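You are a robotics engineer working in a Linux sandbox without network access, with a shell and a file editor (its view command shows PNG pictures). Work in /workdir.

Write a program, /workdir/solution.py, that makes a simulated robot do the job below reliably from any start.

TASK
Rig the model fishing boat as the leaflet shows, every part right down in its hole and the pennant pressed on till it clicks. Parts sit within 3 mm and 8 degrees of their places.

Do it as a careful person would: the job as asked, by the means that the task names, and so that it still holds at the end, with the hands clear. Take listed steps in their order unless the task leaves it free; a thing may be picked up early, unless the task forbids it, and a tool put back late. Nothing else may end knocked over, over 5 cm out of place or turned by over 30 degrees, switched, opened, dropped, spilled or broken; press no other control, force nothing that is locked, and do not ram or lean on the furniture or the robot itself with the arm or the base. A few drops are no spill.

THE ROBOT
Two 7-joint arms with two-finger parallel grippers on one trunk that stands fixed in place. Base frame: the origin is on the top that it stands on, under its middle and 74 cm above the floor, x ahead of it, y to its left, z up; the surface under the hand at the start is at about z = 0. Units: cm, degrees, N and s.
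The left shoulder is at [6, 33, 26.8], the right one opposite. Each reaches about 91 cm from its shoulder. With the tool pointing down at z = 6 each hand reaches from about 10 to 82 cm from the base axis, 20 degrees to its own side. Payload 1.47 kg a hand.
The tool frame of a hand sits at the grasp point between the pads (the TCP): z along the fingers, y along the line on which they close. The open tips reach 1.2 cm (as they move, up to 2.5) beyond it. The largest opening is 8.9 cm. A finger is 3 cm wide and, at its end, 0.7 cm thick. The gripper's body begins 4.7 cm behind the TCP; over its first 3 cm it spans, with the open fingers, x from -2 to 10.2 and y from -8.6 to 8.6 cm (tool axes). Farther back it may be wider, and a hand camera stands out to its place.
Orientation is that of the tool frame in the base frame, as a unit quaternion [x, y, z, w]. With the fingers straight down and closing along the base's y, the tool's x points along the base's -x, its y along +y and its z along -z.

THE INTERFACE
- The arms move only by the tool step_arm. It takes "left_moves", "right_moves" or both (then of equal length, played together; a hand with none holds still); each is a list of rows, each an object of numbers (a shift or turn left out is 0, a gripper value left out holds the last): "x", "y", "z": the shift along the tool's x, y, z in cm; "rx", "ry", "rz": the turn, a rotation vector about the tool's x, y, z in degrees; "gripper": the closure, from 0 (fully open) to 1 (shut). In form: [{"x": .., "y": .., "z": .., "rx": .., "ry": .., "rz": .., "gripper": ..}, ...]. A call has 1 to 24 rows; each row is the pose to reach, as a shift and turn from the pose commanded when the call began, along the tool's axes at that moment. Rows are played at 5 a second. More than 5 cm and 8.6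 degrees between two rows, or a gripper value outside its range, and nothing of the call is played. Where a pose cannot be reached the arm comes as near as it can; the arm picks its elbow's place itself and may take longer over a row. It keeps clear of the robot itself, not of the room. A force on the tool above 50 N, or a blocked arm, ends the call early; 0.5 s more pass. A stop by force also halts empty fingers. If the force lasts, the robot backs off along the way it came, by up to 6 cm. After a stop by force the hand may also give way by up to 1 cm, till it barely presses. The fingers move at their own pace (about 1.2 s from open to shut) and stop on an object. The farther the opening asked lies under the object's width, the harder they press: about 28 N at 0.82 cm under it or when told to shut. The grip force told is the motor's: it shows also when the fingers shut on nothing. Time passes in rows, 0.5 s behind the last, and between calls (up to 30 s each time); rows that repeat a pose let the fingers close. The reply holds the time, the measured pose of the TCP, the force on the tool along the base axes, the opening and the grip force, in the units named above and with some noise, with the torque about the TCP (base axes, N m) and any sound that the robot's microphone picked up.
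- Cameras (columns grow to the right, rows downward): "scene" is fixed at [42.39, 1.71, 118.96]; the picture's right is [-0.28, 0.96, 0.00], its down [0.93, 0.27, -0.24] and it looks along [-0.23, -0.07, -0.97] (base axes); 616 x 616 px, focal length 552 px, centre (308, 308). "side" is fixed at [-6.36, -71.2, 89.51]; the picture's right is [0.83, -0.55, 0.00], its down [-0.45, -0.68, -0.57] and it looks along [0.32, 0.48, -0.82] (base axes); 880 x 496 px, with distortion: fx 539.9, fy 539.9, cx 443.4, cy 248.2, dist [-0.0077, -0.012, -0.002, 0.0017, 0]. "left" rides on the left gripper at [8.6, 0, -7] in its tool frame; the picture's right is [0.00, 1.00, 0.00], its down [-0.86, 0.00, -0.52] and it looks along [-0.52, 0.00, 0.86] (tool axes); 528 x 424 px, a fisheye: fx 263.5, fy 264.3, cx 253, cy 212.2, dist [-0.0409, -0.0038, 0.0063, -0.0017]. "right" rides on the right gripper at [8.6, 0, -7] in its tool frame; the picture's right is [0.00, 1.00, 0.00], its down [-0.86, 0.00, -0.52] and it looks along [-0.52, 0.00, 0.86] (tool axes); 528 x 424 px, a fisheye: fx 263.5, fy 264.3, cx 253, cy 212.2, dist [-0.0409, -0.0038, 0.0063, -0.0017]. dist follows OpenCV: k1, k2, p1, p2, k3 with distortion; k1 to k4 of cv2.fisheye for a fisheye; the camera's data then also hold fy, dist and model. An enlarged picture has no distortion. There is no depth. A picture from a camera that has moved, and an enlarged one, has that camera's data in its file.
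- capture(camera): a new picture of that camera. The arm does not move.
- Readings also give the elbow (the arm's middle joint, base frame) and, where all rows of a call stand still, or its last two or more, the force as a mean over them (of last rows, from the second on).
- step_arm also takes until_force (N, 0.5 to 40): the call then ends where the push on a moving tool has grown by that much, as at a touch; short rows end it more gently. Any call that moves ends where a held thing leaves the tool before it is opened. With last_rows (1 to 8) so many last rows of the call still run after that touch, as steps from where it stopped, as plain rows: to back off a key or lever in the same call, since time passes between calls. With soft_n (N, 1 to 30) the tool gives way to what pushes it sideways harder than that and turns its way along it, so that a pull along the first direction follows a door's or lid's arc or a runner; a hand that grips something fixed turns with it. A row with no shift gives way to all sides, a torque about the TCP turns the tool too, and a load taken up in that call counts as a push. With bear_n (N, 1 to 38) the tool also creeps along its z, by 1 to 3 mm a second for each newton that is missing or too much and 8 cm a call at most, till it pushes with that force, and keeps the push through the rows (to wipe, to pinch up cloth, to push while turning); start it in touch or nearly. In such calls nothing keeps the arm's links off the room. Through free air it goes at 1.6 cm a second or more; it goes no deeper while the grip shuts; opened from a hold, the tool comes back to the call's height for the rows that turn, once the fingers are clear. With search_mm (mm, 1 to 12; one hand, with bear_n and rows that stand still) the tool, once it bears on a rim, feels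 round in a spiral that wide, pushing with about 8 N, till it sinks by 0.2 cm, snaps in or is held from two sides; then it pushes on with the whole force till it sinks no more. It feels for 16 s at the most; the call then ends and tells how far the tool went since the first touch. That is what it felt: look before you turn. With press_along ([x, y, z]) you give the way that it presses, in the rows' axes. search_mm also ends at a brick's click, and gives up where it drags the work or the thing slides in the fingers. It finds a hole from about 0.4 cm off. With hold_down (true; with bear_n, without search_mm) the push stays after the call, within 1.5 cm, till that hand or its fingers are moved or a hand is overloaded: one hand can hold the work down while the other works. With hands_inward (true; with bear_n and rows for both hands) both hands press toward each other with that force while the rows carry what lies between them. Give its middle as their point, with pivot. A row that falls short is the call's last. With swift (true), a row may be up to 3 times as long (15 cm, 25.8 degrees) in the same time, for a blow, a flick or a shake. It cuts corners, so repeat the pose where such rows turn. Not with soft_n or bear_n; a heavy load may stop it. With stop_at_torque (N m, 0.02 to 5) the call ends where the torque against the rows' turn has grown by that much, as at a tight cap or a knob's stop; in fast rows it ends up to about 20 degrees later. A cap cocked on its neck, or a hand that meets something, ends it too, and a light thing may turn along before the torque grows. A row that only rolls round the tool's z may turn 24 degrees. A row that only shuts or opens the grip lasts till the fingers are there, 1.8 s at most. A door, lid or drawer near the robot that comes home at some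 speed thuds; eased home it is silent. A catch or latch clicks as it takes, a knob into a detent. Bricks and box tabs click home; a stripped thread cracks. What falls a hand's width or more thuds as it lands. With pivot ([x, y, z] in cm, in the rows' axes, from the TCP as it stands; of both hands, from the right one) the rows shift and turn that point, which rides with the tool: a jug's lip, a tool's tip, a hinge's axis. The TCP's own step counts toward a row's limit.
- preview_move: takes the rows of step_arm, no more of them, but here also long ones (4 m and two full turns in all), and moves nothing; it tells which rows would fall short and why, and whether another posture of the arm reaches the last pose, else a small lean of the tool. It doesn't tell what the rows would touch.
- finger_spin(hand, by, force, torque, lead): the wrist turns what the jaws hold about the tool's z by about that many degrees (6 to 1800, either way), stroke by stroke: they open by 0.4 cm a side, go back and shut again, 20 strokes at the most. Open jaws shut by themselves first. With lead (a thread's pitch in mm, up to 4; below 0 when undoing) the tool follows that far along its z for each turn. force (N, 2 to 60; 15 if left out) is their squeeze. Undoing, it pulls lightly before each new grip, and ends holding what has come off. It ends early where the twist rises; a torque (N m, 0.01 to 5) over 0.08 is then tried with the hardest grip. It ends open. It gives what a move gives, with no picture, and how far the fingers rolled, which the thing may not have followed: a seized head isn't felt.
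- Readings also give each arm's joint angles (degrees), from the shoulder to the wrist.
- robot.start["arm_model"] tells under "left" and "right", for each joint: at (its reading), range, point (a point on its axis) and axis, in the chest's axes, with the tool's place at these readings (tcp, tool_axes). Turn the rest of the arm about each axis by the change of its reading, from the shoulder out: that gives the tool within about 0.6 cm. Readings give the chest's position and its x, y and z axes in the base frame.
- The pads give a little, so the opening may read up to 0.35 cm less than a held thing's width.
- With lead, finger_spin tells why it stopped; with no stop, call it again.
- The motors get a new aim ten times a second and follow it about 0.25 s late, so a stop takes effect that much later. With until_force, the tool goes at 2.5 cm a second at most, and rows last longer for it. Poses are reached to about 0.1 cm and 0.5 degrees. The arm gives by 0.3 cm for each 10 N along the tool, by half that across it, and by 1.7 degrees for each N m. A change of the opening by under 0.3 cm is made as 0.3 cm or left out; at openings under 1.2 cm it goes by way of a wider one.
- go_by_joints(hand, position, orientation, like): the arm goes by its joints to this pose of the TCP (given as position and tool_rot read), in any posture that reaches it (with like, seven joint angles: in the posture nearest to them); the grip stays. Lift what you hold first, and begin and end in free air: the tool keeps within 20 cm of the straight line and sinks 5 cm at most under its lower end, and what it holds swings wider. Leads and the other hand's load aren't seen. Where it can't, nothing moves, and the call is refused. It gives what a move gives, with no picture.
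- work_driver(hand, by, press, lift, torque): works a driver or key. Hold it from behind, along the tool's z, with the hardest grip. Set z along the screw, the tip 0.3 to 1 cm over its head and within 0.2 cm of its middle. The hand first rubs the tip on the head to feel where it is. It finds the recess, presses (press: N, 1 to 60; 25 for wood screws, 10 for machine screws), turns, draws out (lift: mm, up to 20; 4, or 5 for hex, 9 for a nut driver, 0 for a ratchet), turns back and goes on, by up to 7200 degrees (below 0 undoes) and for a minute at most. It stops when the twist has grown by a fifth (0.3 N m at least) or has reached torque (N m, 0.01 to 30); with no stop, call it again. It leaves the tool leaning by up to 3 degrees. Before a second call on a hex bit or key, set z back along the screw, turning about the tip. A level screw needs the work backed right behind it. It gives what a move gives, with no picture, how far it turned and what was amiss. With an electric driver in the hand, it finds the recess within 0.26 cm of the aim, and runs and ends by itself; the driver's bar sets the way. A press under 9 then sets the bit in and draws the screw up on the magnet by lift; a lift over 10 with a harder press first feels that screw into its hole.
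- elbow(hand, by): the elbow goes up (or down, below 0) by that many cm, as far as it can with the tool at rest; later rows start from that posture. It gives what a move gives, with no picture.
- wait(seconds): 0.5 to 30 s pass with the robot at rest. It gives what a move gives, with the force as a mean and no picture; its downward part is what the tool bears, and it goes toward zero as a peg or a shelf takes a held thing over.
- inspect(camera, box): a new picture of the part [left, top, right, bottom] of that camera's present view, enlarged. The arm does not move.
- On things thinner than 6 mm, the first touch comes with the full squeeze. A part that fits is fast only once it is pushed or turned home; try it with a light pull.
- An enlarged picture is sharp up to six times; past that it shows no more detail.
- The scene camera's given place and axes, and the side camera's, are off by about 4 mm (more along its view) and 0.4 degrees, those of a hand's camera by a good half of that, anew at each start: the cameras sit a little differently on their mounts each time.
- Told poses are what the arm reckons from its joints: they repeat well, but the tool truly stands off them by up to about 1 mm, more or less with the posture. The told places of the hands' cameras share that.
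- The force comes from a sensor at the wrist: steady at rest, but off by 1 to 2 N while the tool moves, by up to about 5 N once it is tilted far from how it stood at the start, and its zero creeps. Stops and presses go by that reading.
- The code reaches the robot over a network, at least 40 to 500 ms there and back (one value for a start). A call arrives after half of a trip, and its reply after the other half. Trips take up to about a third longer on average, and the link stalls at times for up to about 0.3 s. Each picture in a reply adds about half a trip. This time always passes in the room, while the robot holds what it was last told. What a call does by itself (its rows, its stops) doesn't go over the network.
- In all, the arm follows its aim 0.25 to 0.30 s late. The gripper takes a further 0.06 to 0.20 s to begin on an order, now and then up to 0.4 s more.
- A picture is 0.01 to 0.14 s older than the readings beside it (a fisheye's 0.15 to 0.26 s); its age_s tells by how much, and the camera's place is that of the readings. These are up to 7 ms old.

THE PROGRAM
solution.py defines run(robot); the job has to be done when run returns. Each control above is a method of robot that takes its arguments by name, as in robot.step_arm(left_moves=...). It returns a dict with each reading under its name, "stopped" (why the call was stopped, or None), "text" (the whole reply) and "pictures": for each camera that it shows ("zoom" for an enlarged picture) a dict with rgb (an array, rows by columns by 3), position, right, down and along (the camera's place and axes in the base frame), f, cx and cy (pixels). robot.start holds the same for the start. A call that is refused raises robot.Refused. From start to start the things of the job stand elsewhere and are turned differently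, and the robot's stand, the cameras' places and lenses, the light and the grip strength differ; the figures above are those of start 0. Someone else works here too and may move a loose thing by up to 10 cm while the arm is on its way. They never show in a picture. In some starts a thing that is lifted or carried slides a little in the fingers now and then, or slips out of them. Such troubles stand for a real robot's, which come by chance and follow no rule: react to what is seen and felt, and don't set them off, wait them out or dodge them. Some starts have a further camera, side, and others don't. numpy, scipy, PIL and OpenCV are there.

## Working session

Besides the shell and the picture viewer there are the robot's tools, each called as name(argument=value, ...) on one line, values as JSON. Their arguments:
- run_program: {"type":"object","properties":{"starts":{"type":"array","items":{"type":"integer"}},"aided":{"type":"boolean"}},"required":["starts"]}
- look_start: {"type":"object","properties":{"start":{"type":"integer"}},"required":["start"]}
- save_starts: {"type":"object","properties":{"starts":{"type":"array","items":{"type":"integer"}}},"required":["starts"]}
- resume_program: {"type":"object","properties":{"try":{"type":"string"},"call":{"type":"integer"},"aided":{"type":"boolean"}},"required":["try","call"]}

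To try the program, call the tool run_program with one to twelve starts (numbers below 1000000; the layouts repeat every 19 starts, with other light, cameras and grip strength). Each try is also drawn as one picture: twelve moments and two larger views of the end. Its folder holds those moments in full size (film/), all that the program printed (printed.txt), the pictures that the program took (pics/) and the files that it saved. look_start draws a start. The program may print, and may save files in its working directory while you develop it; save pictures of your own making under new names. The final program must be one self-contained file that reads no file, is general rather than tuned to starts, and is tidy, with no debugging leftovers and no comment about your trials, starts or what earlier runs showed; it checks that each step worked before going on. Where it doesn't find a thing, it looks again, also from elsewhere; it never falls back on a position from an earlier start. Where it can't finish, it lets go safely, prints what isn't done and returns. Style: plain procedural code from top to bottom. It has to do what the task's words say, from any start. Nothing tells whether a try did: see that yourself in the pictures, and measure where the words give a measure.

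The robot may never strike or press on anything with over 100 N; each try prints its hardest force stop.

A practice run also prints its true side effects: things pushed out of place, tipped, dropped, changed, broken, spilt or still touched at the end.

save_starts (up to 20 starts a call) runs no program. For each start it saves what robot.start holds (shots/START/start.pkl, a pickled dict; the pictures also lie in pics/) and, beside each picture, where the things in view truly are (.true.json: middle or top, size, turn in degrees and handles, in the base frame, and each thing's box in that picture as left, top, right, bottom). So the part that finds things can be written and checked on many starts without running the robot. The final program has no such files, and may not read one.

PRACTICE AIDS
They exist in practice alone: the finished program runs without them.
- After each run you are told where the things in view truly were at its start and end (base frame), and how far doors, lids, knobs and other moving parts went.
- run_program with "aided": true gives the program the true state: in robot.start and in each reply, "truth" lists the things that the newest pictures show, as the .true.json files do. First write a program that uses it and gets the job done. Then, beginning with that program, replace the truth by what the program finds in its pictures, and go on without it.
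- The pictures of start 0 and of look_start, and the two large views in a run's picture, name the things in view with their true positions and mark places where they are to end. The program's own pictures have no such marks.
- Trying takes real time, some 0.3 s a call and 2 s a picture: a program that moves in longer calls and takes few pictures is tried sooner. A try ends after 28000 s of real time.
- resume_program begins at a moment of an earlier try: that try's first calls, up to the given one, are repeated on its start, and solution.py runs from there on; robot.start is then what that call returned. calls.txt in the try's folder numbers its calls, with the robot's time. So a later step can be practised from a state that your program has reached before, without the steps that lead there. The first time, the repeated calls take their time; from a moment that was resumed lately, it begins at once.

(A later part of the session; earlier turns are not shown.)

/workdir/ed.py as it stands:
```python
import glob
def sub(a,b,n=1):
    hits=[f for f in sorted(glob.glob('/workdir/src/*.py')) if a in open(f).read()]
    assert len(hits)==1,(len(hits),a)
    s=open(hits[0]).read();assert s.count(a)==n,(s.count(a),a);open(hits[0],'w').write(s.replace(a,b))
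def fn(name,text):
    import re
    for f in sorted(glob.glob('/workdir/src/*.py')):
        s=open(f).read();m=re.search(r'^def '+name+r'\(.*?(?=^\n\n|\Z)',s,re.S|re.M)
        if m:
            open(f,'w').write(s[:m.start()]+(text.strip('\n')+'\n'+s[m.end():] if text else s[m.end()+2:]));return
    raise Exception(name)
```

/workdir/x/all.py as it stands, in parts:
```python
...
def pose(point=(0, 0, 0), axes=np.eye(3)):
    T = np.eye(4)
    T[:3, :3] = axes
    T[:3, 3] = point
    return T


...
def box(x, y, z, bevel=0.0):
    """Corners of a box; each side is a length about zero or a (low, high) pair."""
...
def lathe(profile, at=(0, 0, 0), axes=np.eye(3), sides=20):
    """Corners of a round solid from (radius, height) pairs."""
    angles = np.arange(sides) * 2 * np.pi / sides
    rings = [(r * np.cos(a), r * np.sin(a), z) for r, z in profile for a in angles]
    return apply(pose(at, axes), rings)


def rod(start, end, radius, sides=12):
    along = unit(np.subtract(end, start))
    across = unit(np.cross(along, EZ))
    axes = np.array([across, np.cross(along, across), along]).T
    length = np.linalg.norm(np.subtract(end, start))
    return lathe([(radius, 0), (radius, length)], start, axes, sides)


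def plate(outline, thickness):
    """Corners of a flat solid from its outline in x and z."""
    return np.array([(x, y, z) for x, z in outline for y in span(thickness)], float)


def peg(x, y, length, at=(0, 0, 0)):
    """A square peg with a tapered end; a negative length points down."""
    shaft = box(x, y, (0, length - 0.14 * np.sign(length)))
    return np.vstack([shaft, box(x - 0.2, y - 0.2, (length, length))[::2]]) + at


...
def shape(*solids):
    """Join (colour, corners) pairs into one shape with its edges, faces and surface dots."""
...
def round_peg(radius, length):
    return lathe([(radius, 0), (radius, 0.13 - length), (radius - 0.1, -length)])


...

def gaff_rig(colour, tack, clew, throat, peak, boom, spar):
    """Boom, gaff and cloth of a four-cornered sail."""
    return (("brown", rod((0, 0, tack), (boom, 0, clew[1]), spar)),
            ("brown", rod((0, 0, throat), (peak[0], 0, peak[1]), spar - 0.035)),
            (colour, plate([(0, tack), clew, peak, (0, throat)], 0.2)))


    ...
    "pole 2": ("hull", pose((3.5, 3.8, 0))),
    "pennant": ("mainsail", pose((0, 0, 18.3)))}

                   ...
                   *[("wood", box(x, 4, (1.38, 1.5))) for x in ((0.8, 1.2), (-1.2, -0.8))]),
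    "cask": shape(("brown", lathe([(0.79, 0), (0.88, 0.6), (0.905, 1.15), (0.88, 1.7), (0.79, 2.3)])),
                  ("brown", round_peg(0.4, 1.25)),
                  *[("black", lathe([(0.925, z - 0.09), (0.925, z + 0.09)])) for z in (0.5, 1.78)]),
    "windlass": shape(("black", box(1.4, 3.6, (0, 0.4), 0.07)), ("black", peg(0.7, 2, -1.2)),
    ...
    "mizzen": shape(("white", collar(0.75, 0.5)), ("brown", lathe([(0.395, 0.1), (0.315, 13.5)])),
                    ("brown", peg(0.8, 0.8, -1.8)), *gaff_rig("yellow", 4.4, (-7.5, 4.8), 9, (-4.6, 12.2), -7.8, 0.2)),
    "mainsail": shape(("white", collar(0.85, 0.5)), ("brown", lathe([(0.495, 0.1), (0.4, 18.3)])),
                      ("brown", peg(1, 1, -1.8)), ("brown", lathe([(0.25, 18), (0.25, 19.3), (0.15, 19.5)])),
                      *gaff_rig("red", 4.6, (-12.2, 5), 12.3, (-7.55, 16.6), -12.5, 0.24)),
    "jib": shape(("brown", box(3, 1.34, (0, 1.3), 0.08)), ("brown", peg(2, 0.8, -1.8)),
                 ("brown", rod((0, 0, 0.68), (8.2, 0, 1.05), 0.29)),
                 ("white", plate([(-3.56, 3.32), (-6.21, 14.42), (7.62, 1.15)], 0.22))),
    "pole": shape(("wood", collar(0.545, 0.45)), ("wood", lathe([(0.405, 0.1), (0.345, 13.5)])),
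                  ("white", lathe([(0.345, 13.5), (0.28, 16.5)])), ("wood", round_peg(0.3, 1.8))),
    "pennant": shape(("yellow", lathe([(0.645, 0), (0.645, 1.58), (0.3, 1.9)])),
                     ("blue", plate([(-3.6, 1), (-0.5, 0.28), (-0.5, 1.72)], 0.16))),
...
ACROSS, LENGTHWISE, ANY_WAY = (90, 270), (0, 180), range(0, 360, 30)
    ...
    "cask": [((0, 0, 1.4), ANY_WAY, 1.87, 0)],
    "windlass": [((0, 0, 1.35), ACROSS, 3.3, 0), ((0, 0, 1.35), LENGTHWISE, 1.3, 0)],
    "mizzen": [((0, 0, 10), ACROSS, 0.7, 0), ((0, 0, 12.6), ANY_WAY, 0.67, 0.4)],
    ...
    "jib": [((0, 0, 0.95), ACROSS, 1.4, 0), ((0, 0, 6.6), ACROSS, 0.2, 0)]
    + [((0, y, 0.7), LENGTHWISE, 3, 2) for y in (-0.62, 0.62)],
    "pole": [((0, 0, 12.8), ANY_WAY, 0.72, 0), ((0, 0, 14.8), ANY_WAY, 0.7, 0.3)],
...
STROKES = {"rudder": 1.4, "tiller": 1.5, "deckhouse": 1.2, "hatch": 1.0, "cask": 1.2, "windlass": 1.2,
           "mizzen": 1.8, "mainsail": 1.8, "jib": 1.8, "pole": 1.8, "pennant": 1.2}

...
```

View /workdir/v/a.png

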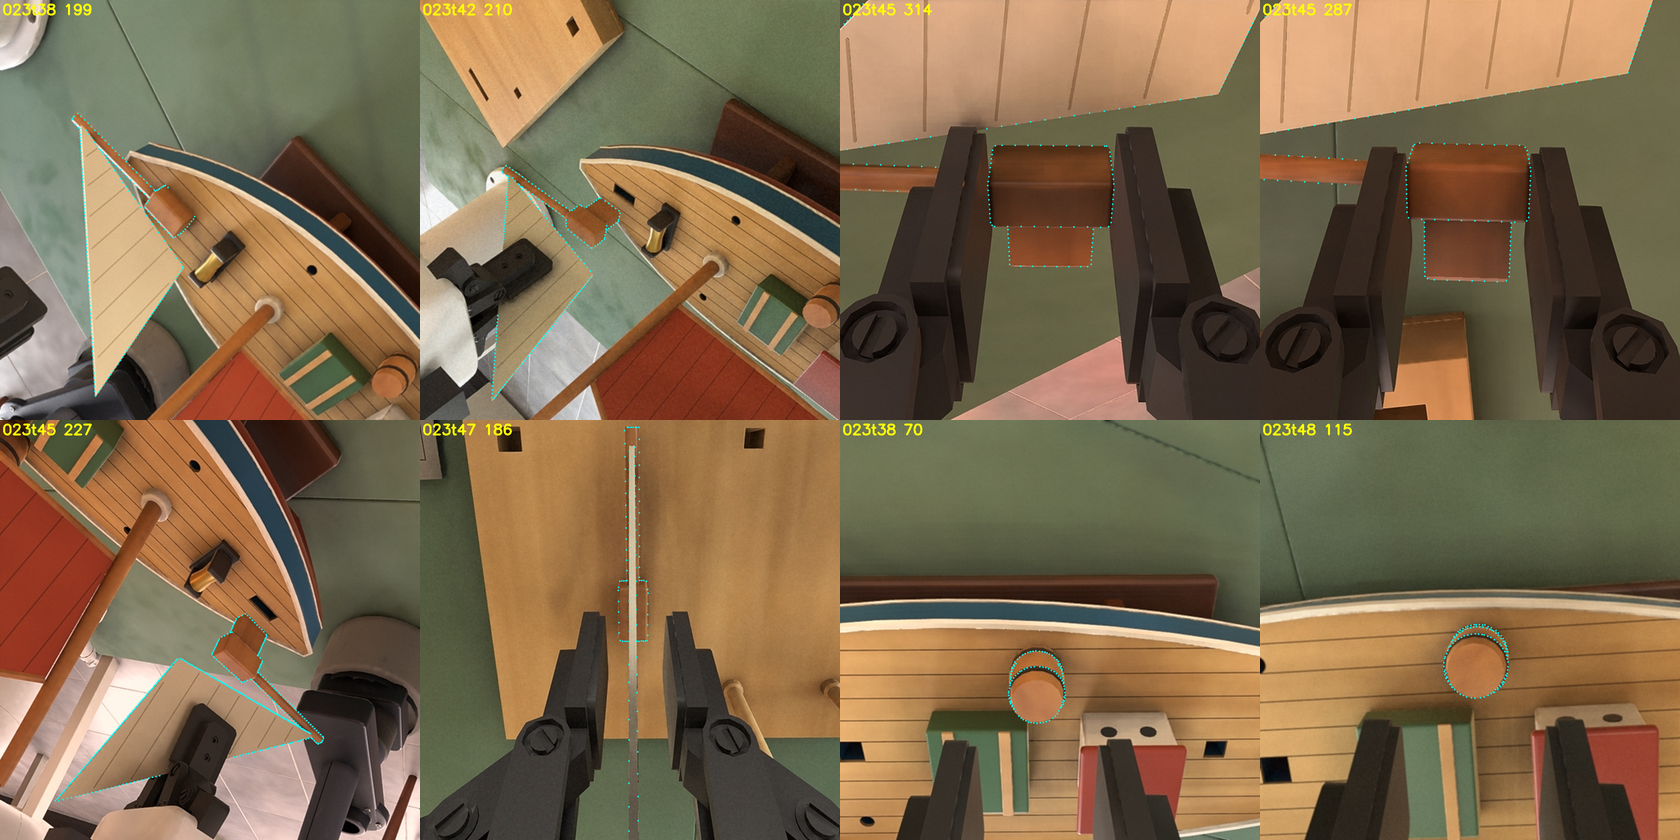

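```bash
cd /workdir && python3 - <<'EOF'
from ed import *
sub('''    "jib": shape(("brown", box(3, 1.34, (0, 1.3), 0.08)), ("brown", peg(2, 0.8, -1.8)),
                 ("brown", rod((0, 0, 0.68), (8.2, 0, 1.05), 0.29)),
                 ("white", plate([(-3.56, 3.32), (-6.21, 14.42), (7.62, 1.15)], 0.22))),''',
'''    "jib": shape(("brown", box(2.76, 1.39, (0, 1.37), 0.08)), ("brown", peg(2, 0.8, -1.8)),
                 ("brown", rod((0, 0, 0.75), (8.37, 0, 1.09), 0.295)),
                 ("white", plate([(-3.39, 3.39), (-5.97, 14.46), (7.8, 1.19)], 0.22))),''')
sub('''lathe([(0.79, 0), (0.88, 0.6), (0.905, 1.15), (0.88, 1.7), (0.79, 2.3)])),
                  ("brown", round_peg(0.4, 1.25)),
                  *[("black", lathe([(0.925, z - 0.09), (0.925, z + 0.09)])) for z in (0.5, 1.78)]),''',
'''lathe([(0.79, 0), (0.91, 0.6), (0.93, 1.2), (0.91, 1.8), (0.79, 2.39)])),
                  ("brown", round_peg(0.4, 1.2)),
                  *[("black", lathe([(0.935, z - 0.11), (0.935, z + 0.11)])) for z in (0.55, 1.83)]),''')
sub('((0, y, 0.7), LENGTHWISE, 3, 2)','((0, y, 0.7), LENGTHWISE, 2.8, 2)')
sub('''[((0, 0, 1.35), ACROSS, 3.3, 0), ((0, 0, 1.35), LENGTHWISE, 1.3, 0)]''','''[((0, 0, 1.4), ACROSS, 3, 0), ((0, 0, 1.4), LENGTHWISE, 1.2, 0)]''')
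EOF
sed -i 's/,.6,60)/,.6,36)/; s/,.6,40)/,.6,30)/' x/b3.py; python3 x/b3.py b
```

```text
30 groups; within 1px 0.64 clear 0.81 {'cr': 0.753, 'ch': 0.502, 'r0': 0.395, 'r1': 0.321, 'z1': 13.502, 'pl': 1.755, 'tack': 4.603, 'cx': -7.543, 'cz': 5.023, 'throat': 8.944, 'px': -4.646, 'pz': 12.15, 'boom': -7.802, 'spar': 0.237, 'sp2': 0.193, 't2': 4.811, 'th2': 12.098}
36 groups; within 1px 0.68 clear 0.82 {'cr': 0.845, 'ch': 0.534, 'r0': 0.483, 'r1': 0.399, 'z1': 18.477, 'pl': 1.765, 'z2': 19.491, 'r2': 0.262, 'tack': 4.554, 'cx': -12.099, 'cz': 4.971, 'throat': 12.234, 'px': -7.543, 'pz': 16.616, 'boom': -12.472, 'spar': 0.232, 'sp2': 0.193, 't2': 5.189, 'th2': 16.561}
30 groups; within 1px 0.78 clear 0.88 {'r': 0.645, 'h': 1.588, 'r2': 0.313, 'H': 1.989, 'fx': -3.605, 'fz': 0.996, 'z0': 0.289, 'z1': 1.72, 't': 0.164}
```

```bash
cd /workdir && python3 - <<'EOF'
from ed import *
sub('*gaff_rig("yellow", 4.4, (-7.5, 4.8), 9, (-4.6, 12.2), -7.8, 0.2)','*gaff_rig("yellow", 7.8, 9, (-4.65, 12.17))')
sub('*gaff_rig("red", 4.6, (-12.2, 5), 12.3, (-7.55, 16.6), -12.5, 0.24)','*gaff_rig("red", 12.48, 12.27, (-7.55, 16.62))')
fn('gaff_rig','''
def gaff_rig(colour, boom, throat, peak):
    """Boom, gaff and cloth of a four-cornered sail."""
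    return (("brown", rod((0, 0, 4.6), (-boom, 0, 5), 0.235)), ("brown", rod((0, 0, throat), (peak[0], 0, peak[1]), 0.195)),
            (colour, plate([(0, 4.6), (0.3 - boom, 5), peak, (0, throat)], 0.2)))
''')
sub('(0.4, 18.3)','(0.4, 18.45)');sub('pose((0, 0, 18.3))','pose((0, 0, 18.4))');sub('"pennant": 1.2}','"pennant": 1.1}');sub('(0.645, 1.58), (0.3, 1.9)','(0.645, 1.58), (0.31, 1.95)')
EOF
grep -B4 -A3 '#433 ' runs/023_start52/printed.txt | cut -c1-420; grep -B2 -A1 '#507 ' runs/023_start38/printed.txt | cut -c1-420; sed -n '/> take rudder/,/finds no way/p' runs/023_start39/printed.txt | grep '#\|PLAN' | cut -c1-130; grep -B3 '#79 ' runs/023_start49/printed.txt | cut -c1-130
```

```text
  #429 t685 go_b r [39.85, -9.17, 41.41] F[1.1, 0.5, 0.5] w3.67   
  #430 t687 go_b r [22.35, -25.13, 21.5] F[0.7, 0.5, 0.4] w3.67   
  #431 t688 go_b r [17.95, -31.55, 16.5] F[0.1, 0.1, 0.0] w3.67   
  fit177 cask p[182] sup 0.86 d [ 0.21 -0.05  0.09] r [ 0.1 -1.2  0.1]
  #433 t693 step r [16.93, -31.55, 8.0] F[-0.3, 0.1, -0.3] w3.67 {'until_force': 6}  ["right hand out of reach, approached as far as the arm can: row 17 (row 17: the arm would meet the robot's body; short by 0.8 cm and 0.0 degrees)"]
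  fit178 cask p[182, 183] sup 0.80 d [ 0.12 -0.04 -0.07] r [-1.3 -0.7  0.3]
  #435 t695 step r [16.94, -31.54, 8.01] F[-0.4, 0.1, -0.3] w3.67 {'until_force': 6}  ["right hand out of reach, approached as far as the arm can: row 1 (row 1: the arm would meet the robot's body; short by 0.5 cm and 0.0 degrees)"]
  #436 t696 step r [16.94, -31.54, 8.01] F[-0.4, 0.0, -0.3] w0.0   
  fit241 pennant p[223, 224] sup 0.83 d [-0.26 -0.04  0.04] r [-0.  -0.   0.1]
  #506 t931 step l [17.93, -34.3, 5.55] F[0.1, -0.4, -0.3] w1.2   
  #507 t936 step l [17.92, -34.26, 16.15] F[-0.2, -0.1, -0.4] w1.2 {'until_force': 20}  ['left hand out of reach, approached as far as the arm can: row 20 (row 20: the arm would meet the other arm; short by 0.7 cm and 0.0 degrees)']
> insert left [1869s]
  #25 t66 step l [28.8, 69.54, 45.87] F[0.6, -0.3, -0.5] w5.21   
  #26 t68 go_b l [12.88, 64.25, 22.14] F[-0.1, 0.3, -0.5] w5.21   
  #27 t69 go_b l [13.08, 58.98, 15.79] F[0.5, 0.2, 0.1] w5.21   
  #29 t73 step l [14.66, 57.98, 10.03] F[0.2, 0.6, -0.2] w5.21 {'until_force': 6}  
  #31 t76 step l [14.65, 57.98, 10.05] F[0.0, 0.5, 0.1] w3.4   
  #32 t80 step l [14.73, 58.01, 20.53] F[0.2, 0.0, -0.7] w3.4 {'until_force': 20}  
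  #33 t84 go_b l [13.97, 64.68, 40.81] F[0.3, 0.7, -0.7] w3.4   
  #34 t86 go_b l [28.44, 37.76, 31.99] F[-0.1, 0.3, -0.2] w3.4   
  #35 t89 go_b l [13.9, 22.41, 23.08] F[0.4, -0.3, -0.4] w3.4   
  #37 t91 go_b l [13.93, 22.44, 23.49] F[0.1, -0.2, -0.7] w3.4   
  #40 t97 step l [13.91, 22.4, 14.66] F[0.6, -0.7, -0.3] w0.0 {'until_force': 6} stopped in row 19 (left hand): the held thing lef
  #41 t99 go_b l [9.81, 16.72, 28.37] F[0.1, 0.2, -0.6] w0.0   
  PLAN rudder left 6.7 lean 33 75 w 1.2 tcp [1.1  0.   2.52] x [-0.26  0.    0.97] to [15.1  22.74  8.  ]
  #46 t129 step l [9.87, 16.74, 28.38] F[-0.4, 0.3, -0.9] w3.0   
  #47 t133 go_b l [-11.0, 30.25, 15.43] F[0.1, -0.1, -0.5] w3.0   
  #48 t134 go_b l [-7.91, 19.02, 7.27] F[0.6, 0.4, -0.5] w3.0   
  #50 t138 step l [-5.4, 19.13, 3.31] F[0.4, 0.4, -0.8] w3.0 {'until_force': 6}  
  #52 t140 step l [-5.4, 19.13, 3.31] F[0.4, 0.5, -0.5] w1.19   
  #53 t144 step l [-5.43, 19.14, 9.3] F[0.3, 0.8, -1.2] w1.19 {'until_force': 20}  
  #76 t184 step l [23.61, -31.76, 4.8] F[-0.3, -0.4, -1.7] w5.44 {'until_force': 6}  
  fit22 deckhouse p[31, 32] sup 0.93 d [ 0.07 -0.06 -0.03] r [-0. -0. -0.]
  #78 t187 step l [23.61, -31.78, 4.86] F[-0.9, 0.1, 0.7] w3.58   
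  #79 t191 step l [23.57, -31.83, 12.99] F[-0.3, 0.1, -1.7] w0.0 {'until_force': 20} stopped in row 11 (left hand): the held thing
```

```bash
cd /workdir && ls && wc -l src/*.py && cat src/a_geometry.py src/b_models.py
```

```text
bm.py
bu.py
dev.py
ed.py
fm.py
fv.py
fz.py
lg.py
mk.sh
mon.py
pics
rs.py
runs
shots
sim.py
sm.py
sm.sh
solution.py
sq.sh
src
ss.sh
start0
sv.py
t.py
tp.py
tr.py
two.sh
v
x
  154 src/a_geometry.py
  185 src/b_models.py
  223 src/c_arms.py
  163 src/d_motion.py
  354 src/e_vision.py
  237 src/f_finding.py
  198 src/g_planning.py
  306 src/h_job.py
 1820 total
import functools
import time

import numpy as np
import cv2
from scipy import ndimage
from scipy.sparse.csgraph import dijkstra
from scipy.spatial import ConvexHull, cKDTree
from scipy.spatial.transform import Rotation

# ---------------------------------------------------------------- poses (4 x 4, cm)

EX, EY, EZ = np.eye(3)


def pose(point=(0, 0, 0), axes=np.eye(3)):
    T = np.eye(4)
    T[:3, :3] = axes
    T[:3, 3] = point
    return T


def turn(axis, degrees):
    return cv2.Rodrigues(np.asarray(axis, float) * np.radians(degrees))[0]


def turn_vector(axes):
    return Rotation.from_matrix(axes).as_rotvec(degrees=True)


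def turn_angle(axes):
    return np.degrees(np.arccos(np.clip((np.trace(axes[:3, :3]) - 1) / 2, -1, 1)))


def inverse(T):
    return pose(-T[:3, 3] @ T[:3, :3], T[:3, :3].T)


def apply(T, points):
    return np.asarray(points) @ T[:3, :3].T + T[:3, 3]


def shifted(T, shift):
    return pose(T[:3, 3] + shift, T[:3, :3])


def twist(change):
    """The pose for a shift (cm) and a rotation vector (radians)."""
    return pose(change[:3], cv2.Rodrigues(np.array(change[3:], float))[0])


def is_near(A, B, distance, angle):
    return np.linalg.norm(A[:3, 3] - B[:3, 3]) < distance and turn_angle(inverse(A) @ B) < angle


def unit(v):
    return v / (np.linalg.norm(v, axis=-1, keepdims=True) + 1e-12)


# ---------------------------------------------------------------- shapes made of convex solids


def span(size):
    return (-size / 2, size / 2) if np.isscalar(size) else size


def box(x, y, z, bevel=0.0):
    """Corners of a box; each side is a length about zero or a (low, high) pair."""
    corners = np.array([(a, b, c) for a in span(x) for b in span(y) for c in span(z)], float)
    if not bevel:
        return corners
    inward = np.sign(corners.mean(0) - corners) * bevel
    return np.vstack([corners + inward * (1 - axis) for axis in np.eye(3)])


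def lathe(profile, at=(0, 0, 0), axes=np.eye(3), sides=20):
    """Corners of a round solid from (radius, height) pairs."""
    angles = np.arange(sides) * 2 * np.pi / sides
    rings = [(r * np.cos(a), r * np.sin(a), z) for r, z in profile for a in angles]
    return apply(pose(at, axes), rings)


def rod(start, end, radius, sides=12):
    along = unit(np.subtract(end, start))
    across = unit(np.cross(along, EZ))
    axes = np.array([across, np.cross(along, across), along]).T
    length = np.linalg.norm(np.subtract(end, start))
    return lathe([(radius, 0), (radius, length)], start, axes, sides)


def plate(outline, thickness):
    """Corners of a flat solid from its outline in x and z."""
    return np.array([(x, y, z) for x, z in outline for y in span(thickness)], float)


def peg(x, y, length, at=(0, 0, 0)):
    """A square peg with a tapered end; a negative length points down."""
    shaft = box(x, y, (0, length - 0.14 * np.sign(length)))
    return np.vstack([shaft, box(x - 0.2, y - 0.2, (length, length))[::2]]) + at


def thin(points, spacing):
    """One of the points from each cell of a grid."""
    cells = np.round(points / spacing) @ (1, 1e3, 1e6)
    return points[np.unique(cells, return_index=True)[1]]


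def shape(*solids):
    """Join (colour, corners) pairs into one shape with its edges, faces and surface dots."""
    corners, planes, first_plane, ends, normals, owner, facets = [], [], [], [], [], [], []
    for number, (_, points) in enumerate(solids):
        skin = ConvexHull(points)
        faces = skin.equations
        for i, (triangle, neighbours) in enumerate(zip(skin.simplices, skin.neighbors)):
            facets.append((points[triangle], faces[i, :3], number))
            for k, j in enumerate(neighbours):
                if i < j and faces[i, :3] @ faces[j, :3] < 0.99999:
                    ends.append(np.delete(triangle, k) + len(corners))
                    normals.append((faces[i, :3], faces[j, :3]))
                    owner.append(number)
        first_plane.append(len(planes))
        planes.extend(np.unique(np.round(faces, 5), axis=0))
        corners.extend(points)
    corners, planes = np.array(corners), np.array(planes)
    triangles, facing, source = map(np.array, zip(*facets))
    sides = triangles[:, 1:] - triangles[:, :1]
    areas = np.linalg.norm(np.cross(sides[:, 0], sides[:, 1]), axis=1) / 2
    chance = np.random.default_rng(0)
    count = int(np.clip(areas.sum() * 40, 2000, 15000))
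    drawn = chance.choice(len(areas), count, p=areas / areas.sum())
    dots = np.einsum("nk,nkj->nj", chance.dirichlet((1, 1, 1), count), triangles[drawn])
    beyond = (dots + facing[drawn] * 0.002) @ planes[:, :3].T + planes[:, 3]
    outside = np.maximum.reduceat(beyond, first_plane, axis=1).min(1) > 0
    dots, drawn = dots[outside], drawn[outside]
    middle = (corners.min(0) + corners.max(0)) / 2
    return dict(solids=solids, corners=corners, planes=planes, first_plane=first_plane,
                ends=np.array(ends), normals=np.array(normals), owner=np.array(owner),
                colours=np.array([colour for colour, _ in solids]),
                dots=dots, dot_normals=facing[drawn], dot_owner=source[drawn],
                area=areas.sum() * outside.mean(), middle=middle,
                radius=np.linalg.norm(corners - middle, axis=1).max(),
                crust=thin(np.vstack([corners, dots]), 0.25 if areas.sum() < 2500 else 0.5))


def ray_hits(body, eye, targets):
    """For each ray and solid: the share of the way to the target at which it enters, or inf."""
    planes = body["planes"]
    slope = (targets - eye) @ planes[:, :3].T + 1e-12
    share = -(planes[:, :3] @ eye + planes[:, 3]) / slope
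    enter = np.maximum.reduceat(np.where(slope < 0, share, 0), body["first_plane"], axis=1)
    leave = np.minimum.reduceat(np.where(slope > 0, share, np.inf), body["first_plane"], axis=1)
    return np.where(enter < leave, enter, np.inf)


# ---------------------------------------------------------------- the kit and what stands around it
# A part's origin lies on the axis of its peg or socket, level with the face it sits on; x is forward.


def spot(x, y, size):
    """The dark mouth of a round (diameter) or square (two sides) hole."""
    if np.isscalar(size):
        return "dark", lathe([(size / 2, -0.01), (size / 2, 0.008)], (x, y, 0), sides=16)
    return "dark", box(*size, (-0.01, 0.008)) + (x, y, 0)


def round_peg(radius, length):
    return lathe([(radius, 0), (radius, 0.13 - length), (radius - 0.1, -length)])


def collar(radius, height):
    return lathe([(radius, 0), (radius, height - 0.06), (radius - 0.06, height)])


def deck_plan(inset, *heights):
    """Corners round the outline of the deck, drawn in by the inset, at each of the heights."""
    half = (3.22, 3.93, 4.52, 4.98, 5.28, 5.46, 5.5, 5.39, 5.02, 4.35, 3.36, 1.95, 0.25)
    side = np.column_stack([np.linspace(-1, 1, 13) * (16.5 - inset), np.subtract(half, inset)])
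    return np.array([(x, y, z) for z in heights for x, y in np.vstack([side, side[::-1] * (1, -1)])])


def gaff_rig(colour, boom, throat, peak):
    """Boom, gaff and cloth of a four-cornered sail."""
    return (("brown", rod((0, 0, 4.6), (-boom, 0, 5), 0.235)), ("brown", rod((0, 0, throat), (peak[0], 0, peak[1]), 0.195)),
            (colour, plate([(0, 4.6), (0.3 - boom, 5), peak, (0, throat)], 0.2)))


def finger_layer(half, base, tip, rounding, inner, outer):
    side = [(half, base), (half, tip - rounding), (half - 0.3 * rounding, tip - 0.3 * rounding),
            (half - rounding, tip)]
    return "black", plate(side + [(-x, z) for x, z in side], (inner, outer))


HOLES = {"rudder": (0.72, 0.72), "mizzen": (0.82, 0.82), "deckhouse": (1.62, 2.42), "hatch": (2.82, 3.22),
         "mainsail": (1.02, 1.02), "windlass": (0.72, 2.02), "jib": (2.02, 0.82), "cask": 0.82, "pole": 0.62}

# In the leaflet's order: what each part goes on, and where.
SEATS = {
    "rudder": ("hull", pose((-15.3, 0, 0))),
    "tiller": ("rudder", pose((-2.1, 0, 1.2))),
    "deckhouse": ("hull", pose((-7.1, 0, 0))),
    "hatch": ("hull", pose((-1.7, 0, 0))),
    "cask": ("hull", pose((-3.9, -3.9, 0))),
    "windlass": ("hull", pose((7.9, 0, 0))),
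    "mizzen": ("hull", pose((-10.9, 0, 0))),
    "mainsail": ("hull", pose((3.5, 0, 0))),
    "jib": ("hull", pose((12.1, 0, 0))),
    "pole 1": ("hull", pose((3.5, -3.8, 0))),
    "pole 2": ("hull", pose((3.5, 3.8, 0))),
    "pennant": ("mainsail", pose((0, 0, 18.4)))}

# The slot that each part has in its rack.
SLOTS = {
    "rudder": ("sail_rack", pose((6.55, -8, 4.6))),
    "mizzen": ("sail_rack", pose((7, -2.5, 0), turn(EY, -2))),
    "mainsail": ("sail_rack", pose((7, 8.5, 0), turn(EY, -2))),
    "jib": ("sail_rack", pose((-0.8, 3, 0))),
    "pole 1": ("sail_rack", pose((-6, -8, 0))),
    "pole 2": ("sail_rack", pose((-6, -2.5, 0))),
    "tiller": ("fittings_rack", pose((-5.5, -7, 0))),
    "pennant": ("fittings_rack", pose((5, -7, 0))),
    "deckhouse": ("fittings_rack", pose((-3.9, 7.5, 0))),
    "hatch": ("fittings_rack", pose((4, 7.5, 0))),
    "windlass": ("fittings_rack", pose((-3.9, 0, 0))),
    "cask": ("fittings_rack", pose((4, 0, 0)))}
FITTINGS = ("deckhouse", "hatch", "windlass", "cask")

DECK_HOLES = [spot(*T[:2, 3], HOLES[name.split()[0]]) for name, (on, T) in SEATS.items() if on == "hull"]

SHAPES = {
    "hull": shape(("any", deck_plan(0, -8, -0.05)), ("wood", deck_plan(0.02, -0.1, 0)), *DECK_HOLES,
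                  *[("white", rod(a, b, 0.175, 6)) for a, b in zip(deck_plan(0, 0), deck_plan(0, 0, 0)[1:])]),
    "sail_rack": shape(("wood", box(19, 21, (-2.4, 0), 0.06))),
    "fittings_rack": shape(("wood", box(14, 21, (-2.4, 0), 0.06)),
                           *[spot(*SLOTS[name][1][:2, 3], HOLES[name]) for name in FITTINGS],
                           *[("any", peg(0.5, 0.5, 0.9, SLOTS[name][1][:3, 3])) for name in ("tiller", "pennant")]),
    "rudder": shape(("white", box((-2.8, 0.6), 1.2, (0, 1.2), 0.07)), ("white", peg(0.8, 0.8, 1.7, (-2.1, 0, 1))),
                    ("red", peg(0.7, 0.7, -1.35)), ("red", box((-2.8, -1.54), 0.5, (-6.6, 0.1))),
                    ("red", plate([(-2.8, -1.2), (-4.6, -4), (-4.6, -6.6), (-1.54, -6.6), (-1.54, -1.2)], 0.5))),
    "tiller": shape(("dark", box(1.77, 1.77, (0, 1.3), 0.03)), ("black", box(0.8, 0.8, (-0.004, 1.304))),
                    ("dark", box((0.5, 4.97), 0.58, (0.06, 1.24), 0.12))),
    "deckhouse": shape(("red", box(3.6, 4, (2.17, 2.6), 0.12)), ("white", box(3.2, 3.6, (0, 2.3), 0.05)),
                       ("white", peg(1.6, 2.4, -1.2)),
                       *[("black", rod((x, -1.82, 1.25), (x, 1.82, 1.25), 0.3)) for x in (-0.7, 0.7)]),
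    "hatch": shape(("green", box(3.6, 4, (0, 1.4), 0.09)), ("green", peg(2.8, 3.2, -1)),
                   *[("wood", box(x, 4, (1.38, 1.5))) for x in ((0.8, 1.2), (-1.2, -0.8))]),
    "cask": shape(("brown", lathe([(0.79, 0), (0.91, 0.6), (0.93, 1.2), (0.91, 1.8), (0.79, 2.39)])),
                  ("brown", round_peg(0.4, 1.2)),
                  *[("black", lathe([(0.935, z - 0.11), (0.935, z + 0.11)])) for z in (0.55, 1.83)]),
    "windlass": shape(("black", box(1.4, 3.6, (0, 0.4), 0.07)), ("black", peg(0.7, 2, -1.2)),
                      *[("black", box(1.2, y, (0.2, 1.91), 0.08)) for y in ((1.1, 1.5), (-1.5, -1.1))],
                      *[("yellow", lathe([(0.45, 0), (0.55, y)], (0, 0, 1.24), turn(EX, 90), 12))
                        for y in (1.1, -1.1)]),
    "mizzen": shape(("white", collar(0.75, 0.5)), ("brown", lathe([(0.395, 0.1), (0.315, 13.5)])),
                    ("brown", peg(0.8, 0.8, -1.8)), *gaff_rig("yellow", 7.8, 9, (-4.65, 12.17))),
    "mainsail": shape(("white", collar(0.85, 0.5)), ("brown", lathe([(0.495, 0.1), (0.4, 18.45)])),
                      ("brown", peg(1, 1, -1.8)), ("brown", lathe([(0.25, 18), (0.25, 19.3), (0.15, 19.5)])),
                      *gaff_rig("red", 12.48, 12.27, (-7.55, 16.62))),
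    "jib": shape(("brown", box(2.76, 1.39, (0, 1.37), 0.08)), ("brown", peg(2, 0.8, -1.8)),
                 ("brown", rod((0, 0, 0.75), (8.37, 0, 1.09), 0.295)),
                 ("white", plate([(-3.39, 3.39), (-5.97, 14.46), (7.8, 1.19)], 0.22))),
    "pole": shape(("wood", collar(0.545, 0.45)), ("wood", lathe([(0.405, 0.1), (0.345, 13.5)])),
                  ("white", lathe([(0.345, 13.5), (0.28, 16.5)])), ("wood", round_peg(0.3, 1.8))),
    "pennant": shape(("yellow", lathe([(0.645, 0), (0.645, 1.58), (0.31, 1.95)])),
                     ("blue", plate([(-3.6, 1), (-0.5, 0.28), (-0.5, 1.72)], 0.16))),
    "bottle": shape(("juice", lathe([(2.6, 0), (2.6, 9.8), (2.3, 11.3), (1.5, 13)])),
                    ("any", lathe([(1.5, 13), (1.5, 16.5)]))),
    "leaflet": shape(("white", plate([(0, 0.6), (13.9, 26.5), (14.1, 26.4), (0.2, 0.5)], 42)),
                     ("any", plate([(0.4, 0), (14.1, 26), (19.3, 0)], 41.6))),
    "clutter": shape(("any", box((-12, 45), (-16, -6), (0, 17))), ("any", box((-12, 45), (-80, -16), (0, 25))),
                     ("any", box((27, 45), (-16, -6), (0, 27)))),
    "foot": shape(("any", lathe([(6.4, 0), (6.4, 1.5)])), ("any", lathe([(4.8, 0), (4.8, 20)]))),
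    "post": shape(("any", lathe([(4.8, 0), (4.8, 12)])), ("any", box((-11, 6), 6, (9, 12)))),
    "finger": shape(finger_layer(1.46, -3.65, -0.04, 0.26, 0, 0.19), finger_layer(1.6, -4, 0, 0.26, 0.19, 0.69),
                    finger_layer(0.79, -4.3, -0.78, 0.47, 0.69, 1.39), ("any", box(3.4, (0.1, 4.4), (-9, -3.4)))),
    "palm": shape(("any", np.vstack([box(4, 10, (-5, -4.7)), box(7.6, 10, (-15, -9))])))}

# Where the pads may take a part: the point between them, the headings of the line on which
# they close, the part's width there, and how much less that grip is liked.
ACROSS, LENGTHWISE, ANY_WAY = (90, 270), (0, 180), range(0, 360, 30)
GRIPS = {
    "rudder": [((-0.9, 0, 0.95), ACROSS, 1.2, 0), ((-1.1, 0, 0.9), LENGTHWISE, 3.4, 1)],
    "tiller": [((0, 0, 0.95), ACROSS, 1.8, 0)] + [((2.05, y, 0.7), LENGTHWISE, 5.9, 2) for y in (-0.35, 0.35)],
    "deckhouse": [((0, 0, 2.4), LENGTHWISE, 3.6, 0), ((0, 0, 2.4), ACROSS, 4, 0)],
    "hatch": [((0, 0, 0.95), LENGTHWISE, 3.6, 0), ((0, 0, 0.95), ACROSS, 4, 0)],
    "cask": [((0, 0, 1.4), ANY_WAY, 1.87, 0)],
    "windlass": [((0, 0, 1.4), ACROSS, 3, 0), ((0, 0, 1.4), LENGTHWISE, 1.2, 0)],
    "mizzen": [((0, 0, 10), ACROSS, 0.7, 0), ((0, 0, 12.6), ANY_WAY, 0.67, 0.4)],
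    "mainsail": [((0, 0, 15.8), ACROSS, 0.88, 0), ((0, 0, 17), ANY_WAY, 0.87, 0.3)],
    "jib": [((0, 0, 0.95), ACROSS, 1.4, 0), ((0, 0, 6.6), ACROSS, 0.2, 0)]
    + [((0, y, 0.7), LENGTHWISE, 2.8, 2) for y in (-0.62, 0.62)],
    "pole": [((0, 0, 12.8), ANY_WAY, 0.72, 0), ((0, 0, 14.8), ANY_WAY, 0.7, 0.3)],
    "pennant": [((0, 0, 1.3), ACROSS, 1.29, 0), ((0, 0, 1.3), (60, 120, 240, 300), 1.29, 0.5)]
    + [((-1.48, y, 1), LENGTHWISE, 4.25, 2) for y in (-0.2, 0.2)]}

# How far each part goes in from the first touch.
STROKES = {"rudder": 1.4, "tiller": 1.5, "deckhouse": 1.2, "hatch": 1.0, "cask": 1.2, "windlass": 1.2,
           "mizzen": 1.8, "mainsail": 1.8, "jib": 1.8, "pole": 1.8, "pennant": 1.1}

TOPS = ("hull", "fittings_rack", "sail_rack")
ROUND = ("cask", "pole", "bottle")
REVERSIBLE = ("deckhouse", "hatch", "windlass")


def kind(name):
    return name.split()[0]


def same_turns(name, every=30):
    """The turns about its own axis under which a thing looks and fits the same."""
    every = every if kind(name) in ROUND else 180 if name in REVERSIBLE else 360
    return [pose(axes=turn(EZ, angle)) for angle in range(0, 360, every)]


@functools.cache
def rest_poses(name):
    """The ways in which a thing can rest on a level top at z = 0, with its middle over the origin."""
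    body = SHAPES[kind(name)]
    downs = [-EZ]
    if name in SEATS:
        centre = body["dots"].mean(0)
        faces = ConvexHull(body["corners"]).equations
        heights = -(faces[:, :3] @ centre + faces[:, 3])
        downs = []
        for down in faces[np.argsort(heights), :3]:
            nudged = down + 0.07 * unit(np.cross(down, lathe([(1, 0.4), (1, -0.4)], sides=6)))
            met = faces[np.argmax(nudged @ faces[:, :3].T / heights, axis=1), :3]
            twins = np.array([T[:3, :3] @ down for T in same_turns(name, 6)])
            if (met @ twins.T).max(1).min() > 0.99 and all((twins @ known).max() < 0.97 for known in downs):
                downs.append(down)
    poses = []
    for down in downs:
        if kind(name) in ROUND:
            down = np.array([0, np.hypot(*down[:2]), down[2]])
        axes = turn(unit(np.cross(down + 1e-9, -EZ)), np.degrees(np.arccos(np.clip(-down[2], -1, 1))))
        x, y, _ = axes @ body["middle"]
        poses.append(pose((-x, -y, (body["corners"] @ down).max()), axes))
    return poses
```

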